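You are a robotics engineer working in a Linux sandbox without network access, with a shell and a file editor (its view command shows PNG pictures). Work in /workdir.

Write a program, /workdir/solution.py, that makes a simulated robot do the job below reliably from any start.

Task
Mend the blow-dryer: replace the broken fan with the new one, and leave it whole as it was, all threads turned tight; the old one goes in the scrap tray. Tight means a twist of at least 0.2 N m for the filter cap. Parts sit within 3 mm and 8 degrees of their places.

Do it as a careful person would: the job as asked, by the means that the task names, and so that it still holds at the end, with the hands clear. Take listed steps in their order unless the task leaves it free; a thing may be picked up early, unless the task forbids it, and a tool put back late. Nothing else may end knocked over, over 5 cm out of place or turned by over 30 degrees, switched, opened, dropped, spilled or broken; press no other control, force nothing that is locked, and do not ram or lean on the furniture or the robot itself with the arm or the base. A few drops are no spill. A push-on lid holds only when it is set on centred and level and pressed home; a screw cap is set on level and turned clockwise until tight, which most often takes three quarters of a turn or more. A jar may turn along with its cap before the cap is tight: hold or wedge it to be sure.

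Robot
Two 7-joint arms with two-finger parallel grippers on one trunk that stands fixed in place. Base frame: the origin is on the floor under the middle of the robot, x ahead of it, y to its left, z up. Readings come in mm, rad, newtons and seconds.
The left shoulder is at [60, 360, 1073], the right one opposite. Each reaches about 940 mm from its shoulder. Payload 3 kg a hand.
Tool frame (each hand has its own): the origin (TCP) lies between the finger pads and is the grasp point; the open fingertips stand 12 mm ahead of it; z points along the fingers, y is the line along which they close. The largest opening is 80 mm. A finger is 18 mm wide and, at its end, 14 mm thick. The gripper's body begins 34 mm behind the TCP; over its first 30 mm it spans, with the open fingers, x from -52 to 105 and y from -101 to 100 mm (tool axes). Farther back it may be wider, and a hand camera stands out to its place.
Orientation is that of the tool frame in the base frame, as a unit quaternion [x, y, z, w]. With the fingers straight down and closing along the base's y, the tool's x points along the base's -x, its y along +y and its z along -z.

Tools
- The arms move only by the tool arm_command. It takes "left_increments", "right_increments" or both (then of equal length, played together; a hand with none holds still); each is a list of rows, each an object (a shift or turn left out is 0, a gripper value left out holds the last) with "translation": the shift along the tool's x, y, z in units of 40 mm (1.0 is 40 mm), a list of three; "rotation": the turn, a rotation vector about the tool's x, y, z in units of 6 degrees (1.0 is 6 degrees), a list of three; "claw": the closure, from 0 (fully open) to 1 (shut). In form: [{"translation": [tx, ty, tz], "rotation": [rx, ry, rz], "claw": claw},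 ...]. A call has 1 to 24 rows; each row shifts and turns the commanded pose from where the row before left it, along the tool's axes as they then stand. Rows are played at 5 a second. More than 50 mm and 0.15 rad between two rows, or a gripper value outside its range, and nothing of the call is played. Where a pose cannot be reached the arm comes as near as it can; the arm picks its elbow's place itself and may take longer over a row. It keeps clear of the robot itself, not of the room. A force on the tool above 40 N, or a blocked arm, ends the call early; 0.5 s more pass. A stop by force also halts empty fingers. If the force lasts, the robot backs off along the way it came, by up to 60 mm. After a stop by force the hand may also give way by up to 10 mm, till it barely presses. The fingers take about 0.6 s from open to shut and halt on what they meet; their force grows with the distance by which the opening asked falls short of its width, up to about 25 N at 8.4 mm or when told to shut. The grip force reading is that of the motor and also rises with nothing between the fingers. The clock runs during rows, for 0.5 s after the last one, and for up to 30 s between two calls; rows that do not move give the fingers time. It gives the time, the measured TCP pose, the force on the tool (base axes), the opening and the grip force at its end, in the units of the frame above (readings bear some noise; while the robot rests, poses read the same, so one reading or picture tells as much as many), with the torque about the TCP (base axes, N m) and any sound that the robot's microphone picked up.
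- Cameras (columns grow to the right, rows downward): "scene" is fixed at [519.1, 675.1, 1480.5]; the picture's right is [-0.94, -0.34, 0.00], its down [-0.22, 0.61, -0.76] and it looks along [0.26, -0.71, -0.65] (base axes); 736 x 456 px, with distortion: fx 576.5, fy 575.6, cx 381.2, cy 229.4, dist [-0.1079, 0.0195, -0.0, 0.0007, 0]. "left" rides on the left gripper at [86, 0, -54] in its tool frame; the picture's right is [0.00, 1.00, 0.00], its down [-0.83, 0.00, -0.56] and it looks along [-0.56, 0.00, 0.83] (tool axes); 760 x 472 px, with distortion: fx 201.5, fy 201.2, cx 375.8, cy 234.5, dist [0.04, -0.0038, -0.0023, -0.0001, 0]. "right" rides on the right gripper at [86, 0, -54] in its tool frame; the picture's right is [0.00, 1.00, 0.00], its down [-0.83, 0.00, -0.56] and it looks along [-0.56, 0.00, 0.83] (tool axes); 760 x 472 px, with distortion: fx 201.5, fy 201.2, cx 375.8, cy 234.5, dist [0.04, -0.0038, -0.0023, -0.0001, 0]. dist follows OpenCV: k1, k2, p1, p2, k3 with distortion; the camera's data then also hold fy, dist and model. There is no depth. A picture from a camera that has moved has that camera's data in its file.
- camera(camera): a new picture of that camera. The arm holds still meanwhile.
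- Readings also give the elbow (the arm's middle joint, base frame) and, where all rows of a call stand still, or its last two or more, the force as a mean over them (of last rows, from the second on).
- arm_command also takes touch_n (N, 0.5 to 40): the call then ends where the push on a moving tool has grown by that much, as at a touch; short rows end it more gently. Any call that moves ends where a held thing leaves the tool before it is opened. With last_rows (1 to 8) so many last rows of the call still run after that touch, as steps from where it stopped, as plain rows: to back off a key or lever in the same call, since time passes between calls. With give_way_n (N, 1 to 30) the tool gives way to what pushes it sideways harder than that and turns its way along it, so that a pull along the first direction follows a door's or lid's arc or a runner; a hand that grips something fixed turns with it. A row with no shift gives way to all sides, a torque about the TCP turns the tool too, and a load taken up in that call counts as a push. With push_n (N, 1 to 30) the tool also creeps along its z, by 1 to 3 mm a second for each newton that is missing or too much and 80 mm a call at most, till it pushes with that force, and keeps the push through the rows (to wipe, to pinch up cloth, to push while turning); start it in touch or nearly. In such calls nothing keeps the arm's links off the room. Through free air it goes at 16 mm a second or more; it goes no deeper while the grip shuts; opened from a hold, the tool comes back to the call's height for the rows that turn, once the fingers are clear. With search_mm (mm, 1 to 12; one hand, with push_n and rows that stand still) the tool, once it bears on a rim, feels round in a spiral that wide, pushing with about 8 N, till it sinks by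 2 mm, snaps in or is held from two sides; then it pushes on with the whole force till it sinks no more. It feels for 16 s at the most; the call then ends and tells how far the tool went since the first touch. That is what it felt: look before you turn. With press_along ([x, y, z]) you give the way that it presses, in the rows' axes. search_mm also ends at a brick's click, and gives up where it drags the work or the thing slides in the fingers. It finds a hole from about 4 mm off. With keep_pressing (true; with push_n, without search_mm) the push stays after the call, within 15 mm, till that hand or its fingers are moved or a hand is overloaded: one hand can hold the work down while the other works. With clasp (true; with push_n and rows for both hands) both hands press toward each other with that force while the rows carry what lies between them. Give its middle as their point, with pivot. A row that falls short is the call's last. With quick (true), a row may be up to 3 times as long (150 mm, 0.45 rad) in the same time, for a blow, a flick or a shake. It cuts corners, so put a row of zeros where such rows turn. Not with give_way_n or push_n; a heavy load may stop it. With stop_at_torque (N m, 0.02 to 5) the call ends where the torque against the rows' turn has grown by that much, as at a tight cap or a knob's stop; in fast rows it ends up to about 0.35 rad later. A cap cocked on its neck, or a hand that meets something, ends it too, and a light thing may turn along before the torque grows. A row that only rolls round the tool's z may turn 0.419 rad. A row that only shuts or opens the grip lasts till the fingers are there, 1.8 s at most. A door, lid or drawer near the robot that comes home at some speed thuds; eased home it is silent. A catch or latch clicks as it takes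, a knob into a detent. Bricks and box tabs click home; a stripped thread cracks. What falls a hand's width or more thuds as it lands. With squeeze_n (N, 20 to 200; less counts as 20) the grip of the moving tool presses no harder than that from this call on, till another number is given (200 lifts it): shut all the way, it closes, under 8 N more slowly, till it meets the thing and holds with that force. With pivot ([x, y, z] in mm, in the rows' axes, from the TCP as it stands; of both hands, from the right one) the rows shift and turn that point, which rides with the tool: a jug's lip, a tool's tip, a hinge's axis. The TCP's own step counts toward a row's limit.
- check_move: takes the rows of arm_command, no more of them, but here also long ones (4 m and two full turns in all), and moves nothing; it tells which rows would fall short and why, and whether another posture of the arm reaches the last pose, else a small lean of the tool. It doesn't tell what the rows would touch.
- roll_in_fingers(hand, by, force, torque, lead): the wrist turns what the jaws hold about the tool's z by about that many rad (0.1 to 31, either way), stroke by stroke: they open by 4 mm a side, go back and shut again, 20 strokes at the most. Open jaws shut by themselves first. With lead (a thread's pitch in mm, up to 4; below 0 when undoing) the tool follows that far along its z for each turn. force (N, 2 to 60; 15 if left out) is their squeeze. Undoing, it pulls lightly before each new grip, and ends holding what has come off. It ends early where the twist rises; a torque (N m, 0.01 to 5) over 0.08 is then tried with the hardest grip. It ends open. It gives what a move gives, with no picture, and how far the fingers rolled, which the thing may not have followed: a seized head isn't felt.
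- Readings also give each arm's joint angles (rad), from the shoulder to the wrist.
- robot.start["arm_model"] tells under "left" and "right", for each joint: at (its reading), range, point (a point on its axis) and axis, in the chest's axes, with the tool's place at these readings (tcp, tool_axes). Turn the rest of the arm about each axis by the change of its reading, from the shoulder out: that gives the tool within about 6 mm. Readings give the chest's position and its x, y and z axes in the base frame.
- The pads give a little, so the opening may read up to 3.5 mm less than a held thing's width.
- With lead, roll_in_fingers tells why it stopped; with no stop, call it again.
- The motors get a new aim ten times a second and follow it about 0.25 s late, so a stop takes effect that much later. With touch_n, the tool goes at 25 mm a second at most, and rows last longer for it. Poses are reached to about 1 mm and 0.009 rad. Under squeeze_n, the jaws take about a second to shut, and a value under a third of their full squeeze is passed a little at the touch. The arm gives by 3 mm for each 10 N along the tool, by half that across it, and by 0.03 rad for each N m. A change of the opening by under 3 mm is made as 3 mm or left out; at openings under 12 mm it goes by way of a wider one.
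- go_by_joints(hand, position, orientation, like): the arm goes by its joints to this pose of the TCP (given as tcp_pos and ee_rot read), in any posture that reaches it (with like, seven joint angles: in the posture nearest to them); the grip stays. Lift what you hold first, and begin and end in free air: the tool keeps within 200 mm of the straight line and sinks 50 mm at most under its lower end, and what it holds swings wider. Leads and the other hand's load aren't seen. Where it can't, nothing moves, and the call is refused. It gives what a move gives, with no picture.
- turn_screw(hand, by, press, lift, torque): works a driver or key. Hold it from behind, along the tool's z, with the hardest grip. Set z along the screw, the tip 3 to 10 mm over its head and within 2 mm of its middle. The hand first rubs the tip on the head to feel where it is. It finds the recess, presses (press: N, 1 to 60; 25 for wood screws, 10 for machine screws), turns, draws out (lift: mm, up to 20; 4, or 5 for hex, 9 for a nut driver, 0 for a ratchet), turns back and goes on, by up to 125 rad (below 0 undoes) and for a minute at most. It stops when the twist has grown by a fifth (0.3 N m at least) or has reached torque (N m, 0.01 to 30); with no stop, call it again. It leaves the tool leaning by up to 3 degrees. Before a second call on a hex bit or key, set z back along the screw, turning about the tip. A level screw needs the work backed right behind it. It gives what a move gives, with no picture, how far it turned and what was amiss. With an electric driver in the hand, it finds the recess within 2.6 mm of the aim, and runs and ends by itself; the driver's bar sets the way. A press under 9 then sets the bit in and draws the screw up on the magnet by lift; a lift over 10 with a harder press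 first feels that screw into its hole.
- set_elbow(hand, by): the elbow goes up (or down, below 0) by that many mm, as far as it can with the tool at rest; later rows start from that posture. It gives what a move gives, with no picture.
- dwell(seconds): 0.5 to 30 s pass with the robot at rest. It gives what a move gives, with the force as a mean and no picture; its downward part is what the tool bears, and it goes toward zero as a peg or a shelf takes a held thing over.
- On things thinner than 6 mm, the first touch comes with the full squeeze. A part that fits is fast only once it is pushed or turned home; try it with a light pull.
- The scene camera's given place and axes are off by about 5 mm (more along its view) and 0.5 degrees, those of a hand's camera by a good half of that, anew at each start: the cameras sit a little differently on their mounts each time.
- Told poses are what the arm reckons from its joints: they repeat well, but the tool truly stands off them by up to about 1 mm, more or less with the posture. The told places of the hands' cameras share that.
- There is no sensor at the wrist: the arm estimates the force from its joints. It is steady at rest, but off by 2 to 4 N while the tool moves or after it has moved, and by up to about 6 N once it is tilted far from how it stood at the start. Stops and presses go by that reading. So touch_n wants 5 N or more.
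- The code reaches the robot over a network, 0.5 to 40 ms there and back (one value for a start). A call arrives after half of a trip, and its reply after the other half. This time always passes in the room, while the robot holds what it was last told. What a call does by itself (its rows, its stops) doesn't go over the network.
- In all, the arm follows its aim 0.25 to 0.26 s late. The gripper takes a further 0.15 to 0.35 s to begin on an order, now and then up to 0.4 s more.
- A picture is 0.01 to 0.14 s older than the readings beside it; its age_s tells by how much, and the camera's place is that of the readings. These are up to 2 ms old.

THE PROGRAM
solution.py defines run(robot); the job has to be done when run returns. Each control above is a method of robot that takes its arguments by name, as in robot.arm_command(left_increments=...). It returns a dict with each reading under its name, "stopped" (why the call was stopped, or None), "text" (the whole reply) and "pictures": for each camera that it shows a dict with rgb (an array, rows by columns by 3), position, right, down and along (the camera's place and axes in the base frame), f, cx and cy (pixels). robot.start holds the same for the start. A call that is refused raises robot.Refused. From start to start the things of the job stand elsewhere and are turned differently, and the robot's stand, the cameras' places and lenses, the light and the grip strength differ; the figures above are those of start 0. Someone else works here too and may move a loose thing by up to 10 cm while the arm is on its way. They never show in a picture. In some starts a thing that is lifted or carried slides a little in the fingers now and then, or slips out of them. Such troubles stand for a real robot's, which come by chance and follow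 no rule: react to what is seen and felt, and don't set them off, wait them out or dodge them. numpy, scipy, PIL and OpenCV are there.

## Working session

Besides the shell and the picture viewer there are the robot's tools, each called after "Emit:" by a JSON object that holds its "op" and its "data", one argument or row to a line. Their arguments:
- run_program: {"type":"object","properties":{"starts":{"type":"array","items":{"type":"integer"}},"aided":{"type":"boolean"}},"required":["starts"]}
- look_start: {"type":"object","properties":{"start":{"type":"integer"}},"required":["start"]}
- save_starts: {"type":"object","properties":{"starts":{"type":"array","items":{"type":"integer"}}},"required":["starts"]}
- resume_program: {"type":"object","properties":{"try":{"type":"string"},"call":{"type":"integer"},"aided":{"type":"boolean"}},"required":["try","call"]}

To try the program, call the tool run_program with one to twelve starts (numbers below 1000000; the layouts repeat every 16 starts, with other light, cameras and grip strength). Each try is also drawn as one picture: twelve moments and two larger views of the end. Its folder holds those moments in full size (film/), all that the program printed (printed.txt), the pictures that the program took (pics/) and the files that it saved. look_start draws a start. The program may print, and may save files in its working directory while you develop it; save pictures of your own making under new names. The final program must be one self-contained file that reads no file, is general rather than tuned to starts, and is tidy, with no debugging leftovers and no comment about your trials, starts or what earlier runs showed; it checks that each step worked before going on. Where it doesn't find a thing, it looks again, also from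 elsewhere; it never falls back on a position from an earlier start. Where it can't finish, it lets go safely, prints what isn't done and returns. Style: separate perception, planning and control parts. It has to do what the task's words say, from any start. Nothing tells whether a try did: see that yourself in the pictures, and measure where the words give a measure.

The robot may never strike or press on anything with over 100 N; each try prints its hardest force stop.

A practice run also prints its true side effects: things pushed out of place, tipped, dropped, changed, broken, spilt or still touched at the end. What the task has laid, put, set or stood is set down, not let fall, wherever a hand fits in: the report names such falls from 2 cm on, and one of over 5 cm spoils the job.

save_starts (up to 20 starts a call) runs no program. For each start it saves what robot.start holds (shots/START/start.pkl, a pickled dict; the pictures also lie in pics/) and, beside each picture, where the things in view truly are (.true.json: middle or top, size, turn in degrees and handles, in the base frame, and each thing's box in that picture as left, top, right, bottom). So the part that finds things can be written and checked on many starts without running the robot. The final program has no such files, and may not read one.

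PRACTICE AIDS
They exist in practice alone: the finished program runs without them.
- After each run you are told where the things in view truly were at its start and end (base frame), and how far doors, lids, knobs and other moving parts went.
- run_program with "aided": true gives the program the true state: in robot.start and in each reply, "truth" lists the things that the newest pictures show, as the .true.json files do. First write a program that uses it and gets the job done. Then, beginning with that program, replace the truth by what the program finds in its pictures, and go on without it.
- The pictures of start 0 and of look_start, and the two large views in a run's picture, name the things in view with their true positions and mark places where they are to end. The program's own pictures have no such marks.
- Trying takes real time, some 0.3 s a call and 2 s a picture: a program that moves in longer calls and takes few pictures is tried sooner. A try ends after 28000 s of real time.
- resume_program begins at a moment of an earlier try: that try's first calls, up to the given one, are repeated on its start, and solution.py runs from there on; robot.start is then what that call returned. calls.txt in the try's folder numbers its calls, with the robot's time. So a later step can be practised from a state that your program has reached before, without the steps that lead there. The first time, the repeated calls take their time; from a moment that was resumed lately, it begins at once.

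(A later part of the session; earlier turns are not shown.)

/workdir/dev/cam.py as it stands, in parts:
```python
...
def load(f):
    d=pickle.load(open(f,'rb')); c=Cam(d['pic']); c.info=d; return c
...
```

View /workdir/dev/v.png

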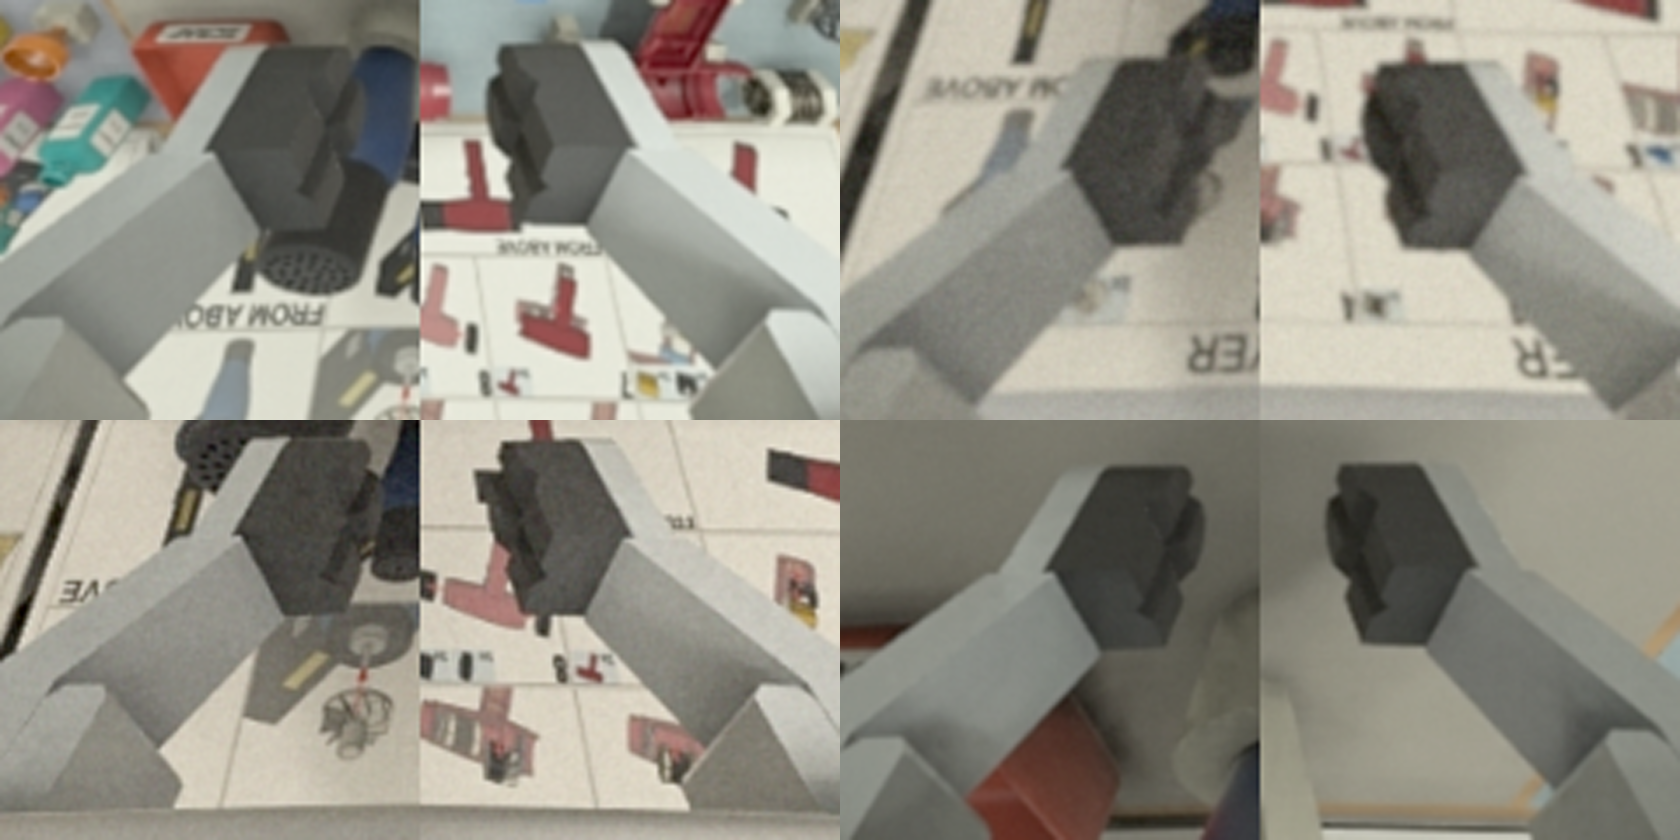

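```bash
cd /workdir; ls; ls dev runs; cat dev/lib.py
```

```text
dev
pics
runs
shots
solution.py
start0
dev:
cam.py
kin.py
lib.py
ov0.png
ov1.png
ov2.png
ov3.png
overview.py
v.png
view.py
x1.py
x2.py
x3.py

runs:
002_start1
003_start0
004_start0
005_start0
006_start0
007_start0
008_start0
009_start0
010_start0
011_start0
012_start0
013_start0
014_start0
015_start0
import numpy as np, cv2, pickle
from scipy.spatial.transform import Rotation as Rot

def down(yaw_deg=0.0, lean_deg=0.0):
    """fingers down; yaw about base z; lean>0 tips the fingers away from the camera side (camera looks more level)"""
    R0=np.diag([-1.,1.,-1.])
    return Rot.from_euler('z',yaw_deg,degrees=True).as_matrix()@R0@Rot.from_euler('y',-lean_deg,degrees=True).as_matrix()

class Arm:
    def __init__(s,robot,side):
        s.r=robot; s.side=side; s.last=robot.start; s.sync()
    def sync(s): s.cp,s.cR=s.p,s.R
    def note(s,rep):
        s.last=rep; return rep
    @property
    def p(s): return np.array(s.last[s.side+'_tcp_pos'],float)
    @property
    def R(s): return Rot.from_quat(s.last[s.side+'_ee_rot']).as_matrix()
    @property
    def F(s): return np.array(s.last[s.side+'_wrist_force'],float)
    @property
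    def T(s): return np.array(s.last[s.side+'_torque'],float)
    @property
    def gap(s): return s.last[s.side+'_finger_gap']
    def rows(s,p,R,step=40,astep=0.13,claw=None):
        p0,R0=s.cp,s.cR
        rv=Rot.from_matrix(R0.T@R).as_rotvec()
        n=max(1,int(np.ceil(max(np.linalg.norm(p-p0)/step,np.linalg.norm(rv)/astep))))
        out=[];Rc=R0
        for i in range(n):
            row={'translation':(Rc.T@(p-p0)/n/40).tolist(),'rotation':(rv/n/np.radians(6)).tolist()}
            if claw is not None: row['claw']=claw
            out.append(row); Rc=Rc@Rot.from_rotvec(rv/n).as_matrix()
        return out
    def cmd(s,rows,**kw):
        rep=s.note(s.r.arm_command(**{s.side+'_increments':rows},**kw))
        for r in rows:
            s.cp=s.cp+s.cR@np.array(r.get('translation',[0,0,0]))*40; s.cR=s.cR@Rot.from_rotvec(np.array(r.get('rotation',[0,0,0]))*np.radians(6)).as_matrix()
        if rep['stopped'] or 'push_n' in kw: s.sync()
        return rep
    def go(s,p,R=None,step=40,astep=0.13,claw=None,**kw):
        R=s.cR if R is None else R
        rows=s.rows(np.array(p,float),R,step,astep,claw)
        for i in range(0,len(rows),24):
            rep=s.cmd(rows[i:i+24],**kw)
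            if rep['stopped']: break
        return rep
    def show(s,tag=''):
        k=s.side
        e=Rot.from_matrix(s.R@np.diag([-1.,1,-1])).as_euler('zyx',degrees=True).round(1)
        print(tag,'t',s.last['time'],'p',s.p,'e',e,'F',s.F,'T',s.T,'gap',s.gap,'gf',s.last[k+'_gripper_force'],'q7',s.last[k+'_joint angles'][6],'err',(s.p-s.cp).round(1),(s.last['stopped'] or '')[:60])
    def snap(s,name,cam=None):
        rep=s.r.camera(camera=cam or s.side)
        pic=rep['pictures'][cam or s.side]
        pickle.dump(dict(pic=pic,p=s.p,R=s.R,truth=rep.get('truth')),open(name+'.pkl','wb'))
        return rep
def truth(rep,keys=('fan','filter','blow','lint','scrap','guard')):
    for t in rep.get('truth',[]):
        if any(k in t['name'] for k in keys): print('     ',{k:v for k,v in t.items() if k!='box'})
def extra(rep):
    x=[l for l in rep['text'].split('\n') if not l.startswith(('left','right','chest','time','stopped in row'))]
    if x: print('   |',x)
def tr(rep,keys=('fan','filter','blow','lint')):
    print('     ',' | '.join(f"{t['name'][:12]} {t['centre']} y{t['yaw']} t{t['tilt']} {t['foot_top_z']}" for t in rep.get('truth',[]) if any(k in t['name'] for k in keys) and 'centre' in t))
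def pose(az,lean,spin=0):
    return down(az,lean)@Rot.from_euler('z',spin,degrees=True).as_matrix()
```

```bash
cd /workdir; cat dev/cam.py dev/kin.py dev/view.py; cat shots/0/pics/000_scene.true.json | head -150
```

```text
import numpy as np, cv2, pickle
class Cam:
    def __init__(s,pic):
        s.rgb=pic['rgb']; s.p=np.array(pic['position'],float)
        M=np.array([pic['right'],pic['down'],pic['along']],float); u,_,vt=np.linalg.svd(M); s.M=u@vt
        s.K=np.array([[pic['f'],0,pic['cx']],[0,pic.get('fy',pic['f']),pic['cy']],[0,0,1.]]); s.d=np.array(pic.get('dist',np.zeros(5)),float)
    def proj(s,P):
        P=np.asarray(P,float); Q=(P-s.p)@s.M.T; z=np.maximum(Q[...,2],1e-3); x=Q[...,0]/z; y=Q[...,1]/z
        r2=x*x+y*y; k1,k2,p1,p2,k3=s.d; g=1+r2*(k1+r2*(k2+r2*k3))
        xd=x*g+2*p1*x*y+p2*(r2+2*x*x); yd=y*g+p1*(r2+2*y*y)+2*p2*x*y
        return np.stack([s.K[0,0]*xd+s.K[0,2],s.K[1,1]*yd+s.K[1,2]],-1)
    def ray(s,uv):
        n=cv2.undistortPointsIter(np.array(uv,float).reshape(-1,1,2),s.K,s.d,None,None,(3,30,1e-9)).reshape(-1,2)
        d=np.c_[n,np.ones(len(n))]@s.M; return d/np.linalg.norm(d,axis=1,keepdims=True)
    def onz(s,uv,z):
        d=s.ray(uv); return s.p+d*((z-s.p[2])/d[:,2])[:,None]
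def load(f):
    d=pickle.load(open(f,'rb')); c=Cam(d['pic']); c.info=d; return c
def tri(obs):
    A=np.zeros((3,3));b=np.zeros(3)
    for c,uv in obs:
        d=c.ray(uv)[0]; M=np.eye(3)-np.outer(d,d); A+=M; b+=M@c.p
    return np.linalg.solve(A,b)
def circ(c,r,z,n=120):
    a=np.linspace(0,2*np.pi,n); return np.c_[c[0]+r*np.cos(a),c[1]+r*np.sin(a),np.full(n,z)]
def overlay(cam,polys,box,sc,gamma=1.0):
    x0,y0,x1,y1=box
    im=cv2.resize(cam.rgb[y0:y1,x0:x1,::-1],None,fx=sc,fy=sc,interpolation=cv2.INTER_CUBIC)
    im=(255*(im/255.)**gamma).astype(np.uint8)
    for P in polys:
        uv=(cam.proj(P)-[x0,y0]+0.5)*sc-0.5
        for p in uv: cv2.circle(im,(int(round(p[0])),int(round(p[1]))),0,(0,255,0),-1)
    return im
import numpy as np, pickle
from scipy.spatial.transform import Rotation as Rot
from scipy.optimize import least_squares
st=pickle.load(open('/workdir/shots/0/start.pkl','rb'))
def rodr(a,t):
    K=np.array([[0,-a[2],a[1]],[a[2],0,-a[0]],[-a[1],a[0],0]]); return np.eye(3)+np.sin(t)*K+(1-np.cos(t))*K@K
class Chain:
    def __init__(s,side):
        m=st['arm_model'][side]; s.q0=np.array(m['at']); s.rng=np.array(m['range']); s.pt=np.array(m['point'])+[0,0,1073]; s.ax=np.array(m['axis']); s.ax/=np.linalg.norm(s.ax,axis=1)[:,None]
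        s.tcp=np.array(m['tcp'])+[0,0,1073]; s.R=Rot.from_matrix(np.array(m['tool_axes']).T).as_matrix()
    def fk(s,q):
        R=np.eye(3);t=np.zeros(3);P=[];A=[]
        for i in range(7):
            P.append(R@s.pt[i]+t); A.append(R@s.ax[i])
            Ri=rodr(s.ax[i],q[i]-s.q0[i]); t=R@(s.pt[i]-Ri@s.pt[i])+t; R=R@Ri
        return R@s.tcp+t,R@s.R,np.array(P),np.array(A)
    def ik(s,p,R,q=None,n=60):
        q=(s.q0 if q is None else q).copy()
        for _ in range(n):
            pp,RR,P,A=s.fk(q); e=np.r_[(p-pp)/300,Rot.from_matrix(R@RR.T).as_rotvec()]
            if np.linalg.norm(e)<1e-4: break
            J=np.vstack([np.cross(A,pp-P).T/300,A.T]); dq=J.T@np.linalg.solve(J@J.T+1e-3*np.eye(6),e)
            q=np.clip(q+dq*min(1,0.3/np.abs(dq).max()),s.rng[:,0],s.rng[:,1])
        return q,np.linalg.norm(e)*300
CH={k:Chain(k) for k in('left','right')}
def pose(az,lean,spin=0):
    return Rot.from_euler('z',az,degrees=True).as_matrix()@np.diag([-1.,1,-1])@Rot.from_euler('y',-lean,degrees=True).as_matrix()@Rot.from_euler('z',spin,degrees=True).as_matrix()
BOX=[((-26,26),(-101,101),(-100,-34)),((-52,-26),(-16,16),(-84,-40)),((72,110),(-18,18),(-82,-42)),((26,72),(-8,8),(-100,-60)),((-48,48),(-48,48),(-260,-100)),((-9,9),(-14,14),(-8,12)),((-12,12),(-25,25),(-34,-8))]
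def cloud(step=12):
    out=[]
    for b in BOX:
        g=np.stack(np.meshgrid(*[np.linspace(l,h,max(2,int((h-l)/step)+1)) for l,h in b]),-1).reshape(-1,3); out.append(g)
    return np.vstack(out)
CL=cloud()
def dist(P,p,R):
    Q=(P-p)@R; d=1e9
    for b in BOX:
        b=np.array(b); d=min(d,np.linalg.norm(np.maximum(0,np.maximum(b[:,0]-Q,Q-b[:,1])),axis=1).min())
    return d
import sys,pickle,cv2,numpy as np
# usage: view.py out scale x0 y0 x1 y1 cols files...
out=sys.argv[1]; sc=float(sys.argv[2]); x0,y0,x1,y1=map(int,sys.argv[3:7]); cols=int(sys.argv[7])
ims=[]
for f in sys.argv[8:]:
    im=pickle.load(open(f,'rb'))['pic']['rgb'][:,:,::-1] if f.endswith('pkl') else cv2.imread(f)
    im=cv2.resize(im[y0:y1,x0:x1],None,fx=sc,fy=sc,interpolation=cv2.INTER_CUBIC)
    cv2.putText(im,'/'.join(f.split('/')[1:]).replace('pics/','')[-28:],(3,14),0,0.45,(0,255,255),1)
    ims.append(im)
while len(ims)%cols: ims.append(np.zeros_like(ims[0]))
cv2.imwrite(out,np.vstack([np.hstack(ims[i:i+cols]) for i in range(0,len(ims),cols)]))
{"time_s": 0.0, "things": [{"name": "new fan", "centre": [661.0, 149.0, 752.0], "size": [39.0, 39.0, 24.0], "yaw": -91.0, "tilt": 0, "foot_top_z": [740.0, 764.0], "box": [400, 360, 425, 385]}, {"name": "filter cap", "centre": [778.0, 112.0, 884.0], "size": [59.0, 59.0, 52.0], "yaw": -25.0, "tilt": 0, "foot_top_z": [858.0, 910.0], "box": [329, 250, 369, 302]}, {"name": "scrap tray", "top": [808.0, -18.0, 744.0], "size": [94.0, 94.0], "yaw": -90.0}, {"name": "cord inlet", "centre": [646.0, 355.0, 750.0], "size": [24.0, 16.0, 21.0], "yaw": -90.0, "tilt": 0, "foot_top_z": [740.0, 761.0]}, {"name": "little pot", "centre": [663.0, -156.0, 753.0], "size": [38.0, 38.0, 27.0], "yaw": -90.0, "tilt": 0, "foot_top_z": [740.0, 767.0], "box": [450, 236, 470, 258]},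 {"name": "capacitor", "centre": [638.0, 435.0, 750.0], "size": [22.0, 12.0, 21.0], "yaw": -90.0, "tilt": 0, "foot_top_z": [740.0, 761.0]}, {"name": "little pot", "centre": [663.0, -236.0, 753.0], "size": [38.0, 38.0, 27.0], "yaw": -90.0, "tilt": 0, "foot_top_z": [740.0, 767.0], "box": [460, 212, 479, 232]}, {"name": "little funnel", "centre": [753.0, -116.0, 762.0], "size": [35.0, 35.0, 44.0], "yaw": -90.0, "tilt": 0, "foot_top_z": [740.0, 784.0], "box": [400, 230, 419, 250]}, {"name": "square lotion bottle", "centre": [758.0, -183.0, 779.0], "size": [34.0, 34.0, 78.0], "yaw": -82.0, "tilt": 0, "foot_top_z": [740.0, 818.0], "box": [407, 198, 428, 237]}, {"name": "switch block", "centre": [646.0, 506.0, 750.0], "size": [32.0, 34.0, 21.0], "yaw": -90.0, "tilt": 0, "foot_top_z": [740.0, 761.0]}]}
```

View /workdir/dev/ov0.png

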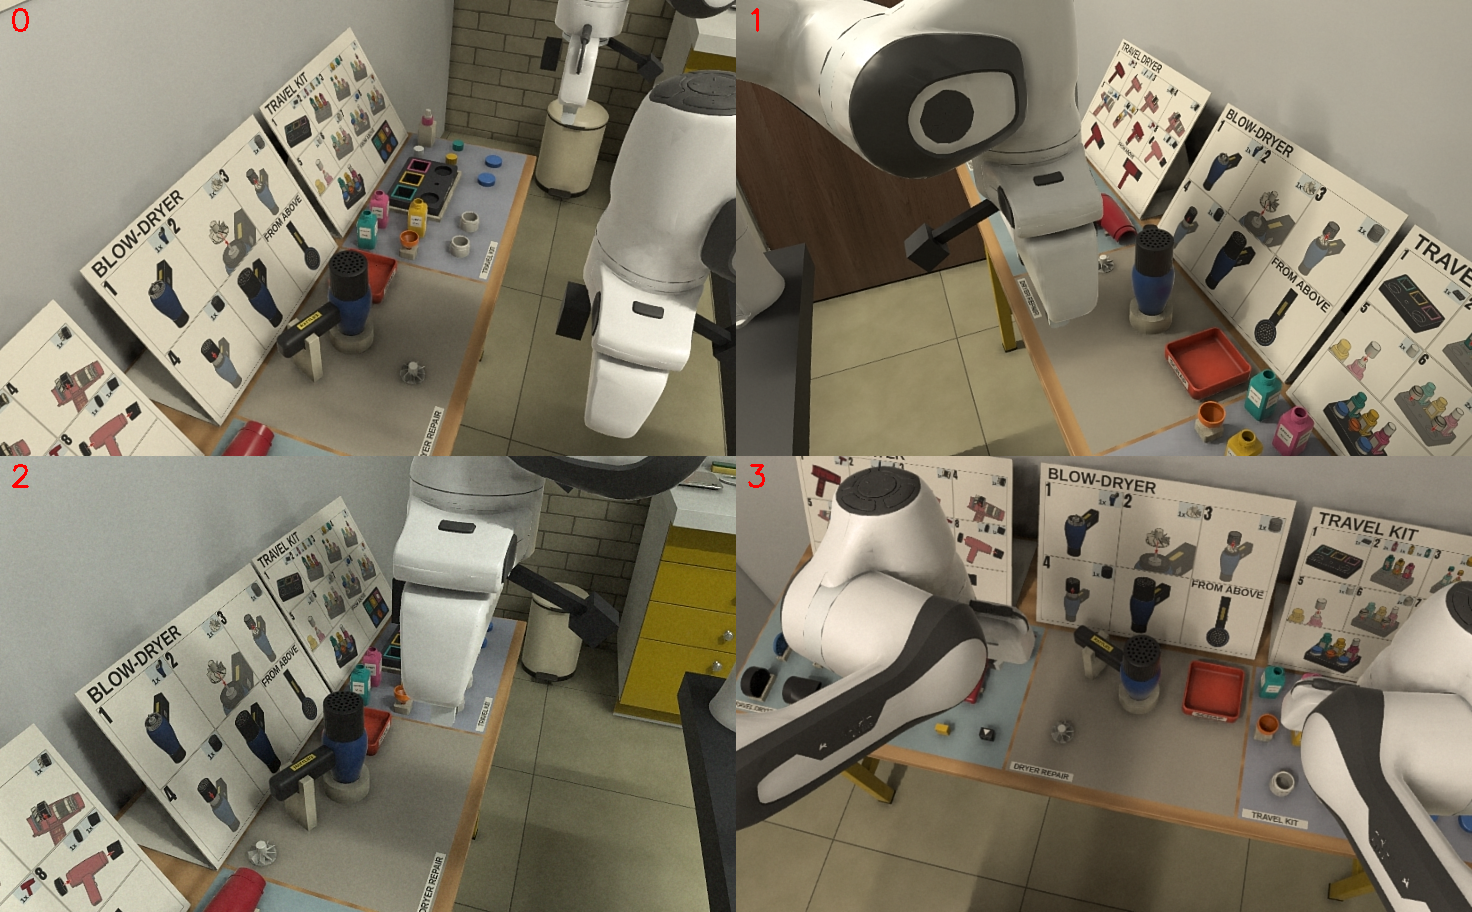

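```bash
cd /workdir; cat dev/x3.py; cat dev/overview.py; ls runs/003_start0 runs/014_start0; python -c "
import json,glob
for s in range(16):
    d={}
    for f in glob.glob(f'shots/{s}/pics/*.true.json'):
        for t in json.load(open(f))['things']:
            d[t['name']]=t
    print(s,[(k,(v.get('centre') or v.get('top'))[:2],v['yaw']) for k,v in d.items() if k in('new fan','filter cap','scrap tray')])
"
```

```text
def run(robot):
    L=Arm(robot,'left'); R=Arm(robot,'right')
    c=np.array([778.7,112.4,0]); Z=np.array([0,0,1.])
    for off in ([4,0],[0,2.5],[-1.5,0],[0,0]):
        o=np.r_[off,0]
        L.go(c+o+(945 if L.p[2]>935 else 915)*Z,down(0),step=10); L.show(str(off))
        rep=L.go(c+o+890*Z,step=4,touch_n=5); L.show(); tr(rep,('filter','blow')); extra(rep)
        if off!=[0,0]: L.go(L.p*[1,1,0]+max(915,L.p[2]+4)*Z,step=5)
    for i in range(3):
        rep=L.note(robot.roll_in_fingers(hand='left',by=16,force=25,torque=0.4,lead=3)); L.show('roll'); extra(rep); tr(rep,('filter','blow'))
        if rep['stopped']: break
    L.sync(); L.cmd([{'claw':1}]); L.show(); 
    for i in range(10):
        rep=L.cmd([{'rotation':[0,0,0.25]},{},{}]); L.show(); tr(rep,('filter','blow')); extra(rep)
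        if abs(L.T[2])>0.6: break
    L.cmd([{'claw':0}]); L.go(c+960*Z); tr(L.snap('c1'),('filter','blow'))
import pickle, json, numpy as np, cv2
ims=[]
for s in range(16):
    st=pickle.load(open(f'shots/{s}/start.pkl','rb'))
    t={}
    for c in ('scene','left','right'):
        for th in json.load(open(f'shots/{s}/pics/000_{c}.true.json'))['things']:
            t[th['name']]=th
    print(s,'L',st['left_tcp_pos'],'R',st['right_tcp_pos'],'cam',st['pictures']['scene']['position'], st['chest position'], st['pictures']['left']['rgb'].shape, st['pictures']['left']['f'],st['pictures']['scene']['rgb'].shape)
    for n in t:
        if any(k in n for k in('fan','filter','scrap','blow','stand','holder')):
            th=t[n]; print('    ',n,th.get('centre',th.get('top')),th['size'],th['yaw'],th.get('foot_top_z'))
    im=cv2.resize(st['pictures']['scene']['rgb'],(736,456)); cv2.putText(im,str(s),(10,30),0,1,(255,0,0),2)
    ims.append(im)
for k in range(4):
    m=np.vstack([np.hstack(ims[4*k:4*k+2]),np.hstack(ims[4*k+2:4*k+4])])
    cv2.imwrite(f'dev/ov{k}.png',m[:,:,::-1])
runs/003_start0:
board.pkl
board2.pkl
calls.txt
cap1.pkl
cap2.pkl
fan1.pkl
fan2.pkl
film
film.png
pics
printed.txt
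solution.py

runs/014_start0:
b0.pkl
b1.pkl
c0.pkl
calls.txt
f3.pkl
film
film.png
pics
printed.txt
solution.py
0 [('new fan', [661.0, 149.0], -91.0), ('filter cap', [778.0, 112.0], -25.0), ('scrap tray', [808.0, -18.0], -90.0)]
1 [('new fan', [709.0, 174.0], -117.0), ('filter cap', [728.0, 12.0], -25.0), ('scrap tray', [758.0, -118.0], -90.0)]
2 [('new fan', [791.0, 228.0], -83.0), ('filter cap', [728.0, 62.0], -25.0), ('scrap tray', [758.0, -68.0], -90.0)]
3 [('new fan', [680.0, 128.0], -111.0), ('filter cap', [778.0, 12.0], -25.0), ('scrap tray', [808.0, -118.0], -90.0)]
4 [('new fan', [594.0, 69.0], -91.0), ('filter cap', [728.0, -38.0], -25.0), ('scrap tray', [758.0, -168.0], -90.0)]
5 [('new fan', [646.0, 103.0], -80.0), ('filter cap', [778.0, 62.0], -25.0), ('scrap tray', [808.0, -68.0], -90.0)]
6 [('new fan', [574.0, 135.0], -119.0), ('filter cap', [728.0, 12.0], -25.0), ('scrap tray', [758.0, -118.0], -90.0)]
7 [('new fan', [739.0, 185.0], -92.0), ('filter cap', [728.0, 12.0], -25.0), ('scrap tray', [758.0, -118.0], -90.0)]
8 [('new fan', [618.0, 129.0], -77.0), ('filter cap', [728.0, 12.0], -25.0), ('scrap tray', [758.0, -118.0], -90.0)]
9 [('new fan', [645.0, 60.0], -91.0), ('filter cap', [728.0, 12.0], -25.0), ('scrap tray', [758.0, -118.0], -90.0)]
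10 [('new fan', [687.0, -9.0], -83.0), ('filter cap', [778.0, -88.0], -25.0), ('scrap tray', [808.0, -218.0], -90.0)]
11 [('new fan', [670.0, 233.0], -92.0), ('filter cap', [728.0, 62.0], -25.0), ('scrap tray', [614.0, 75.0], -7.0)]
12 [('new fan', [631.0, 63.0], -57.0), ('filter cap', [778.0, 62.0], -25.0), ('scrap tray', [808.0, -68.0], -90.0)]
13 [('new fan', [708.0, 249.0], -74.0), ('filter cap', [778.0, 112.0], -25.0), ('scrap tray', [808.0, -18.0], -90.0)]
14 [('new fan', [689.0, 123.0], -81.0), ('filter cap', [778.0, 12.0], -25.0), ('scrap tray', [808.0, -118.0], -90.0)]
15 [('new fan', [574.0, 157.0], -127.0), ('filter cap', [728.0, 112.0], -25.0), ('scrap tray', [758.0, -18.0], -90.0)]
```

```bash
cd /workdir; python dev/view.py dev/v.png 1 0 0 760 472 2 runs/003_start0/{board,cap1,cap2,fan1}.pkl runs/012_start0/{s0,s1}.pkl; python - <<'E'
import pickle,numpy as np
for f in ['003_start0/board','003_start0/cap1','003_start0/cap2','003_start0/fan1','012_start0/s0','012_start0/s1']:
    d=pickle.load(open(f'runs/{f}.pkl','rb')); print(f,d['p'],d['pic']['position'],np.round(d['pic']['along'],2))
E
```

```text
003_start0/board [ 758.    92.3 1020.8] [ 659.9   92.2 1051.1] [ 0.75  0.01 -0.66]
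003_start0/cap1 [777.7 112.2 979.9] [ 690.4  113.  1033.9] [ 0.56 -0.   -0.83]
003_start0/cap2 [778.3 111.6 930.1] [690.8 111.6 983.9] [ 0.56  0.   -0.83]
003_start0/fan1 [641.3 148.4 849.6] [554.  149.4 903.9] [ 0.56 -0.   -0.83]
012_start0/s0 [778.  111.4 901.2] [690.9 111.  955.7] [ 0.56  0.01 -0.83]
012_start0/s1 [817.5 111.6 921.9] [725.8 111.4 968.5] [ 0.63  0.01 -0.78]
```

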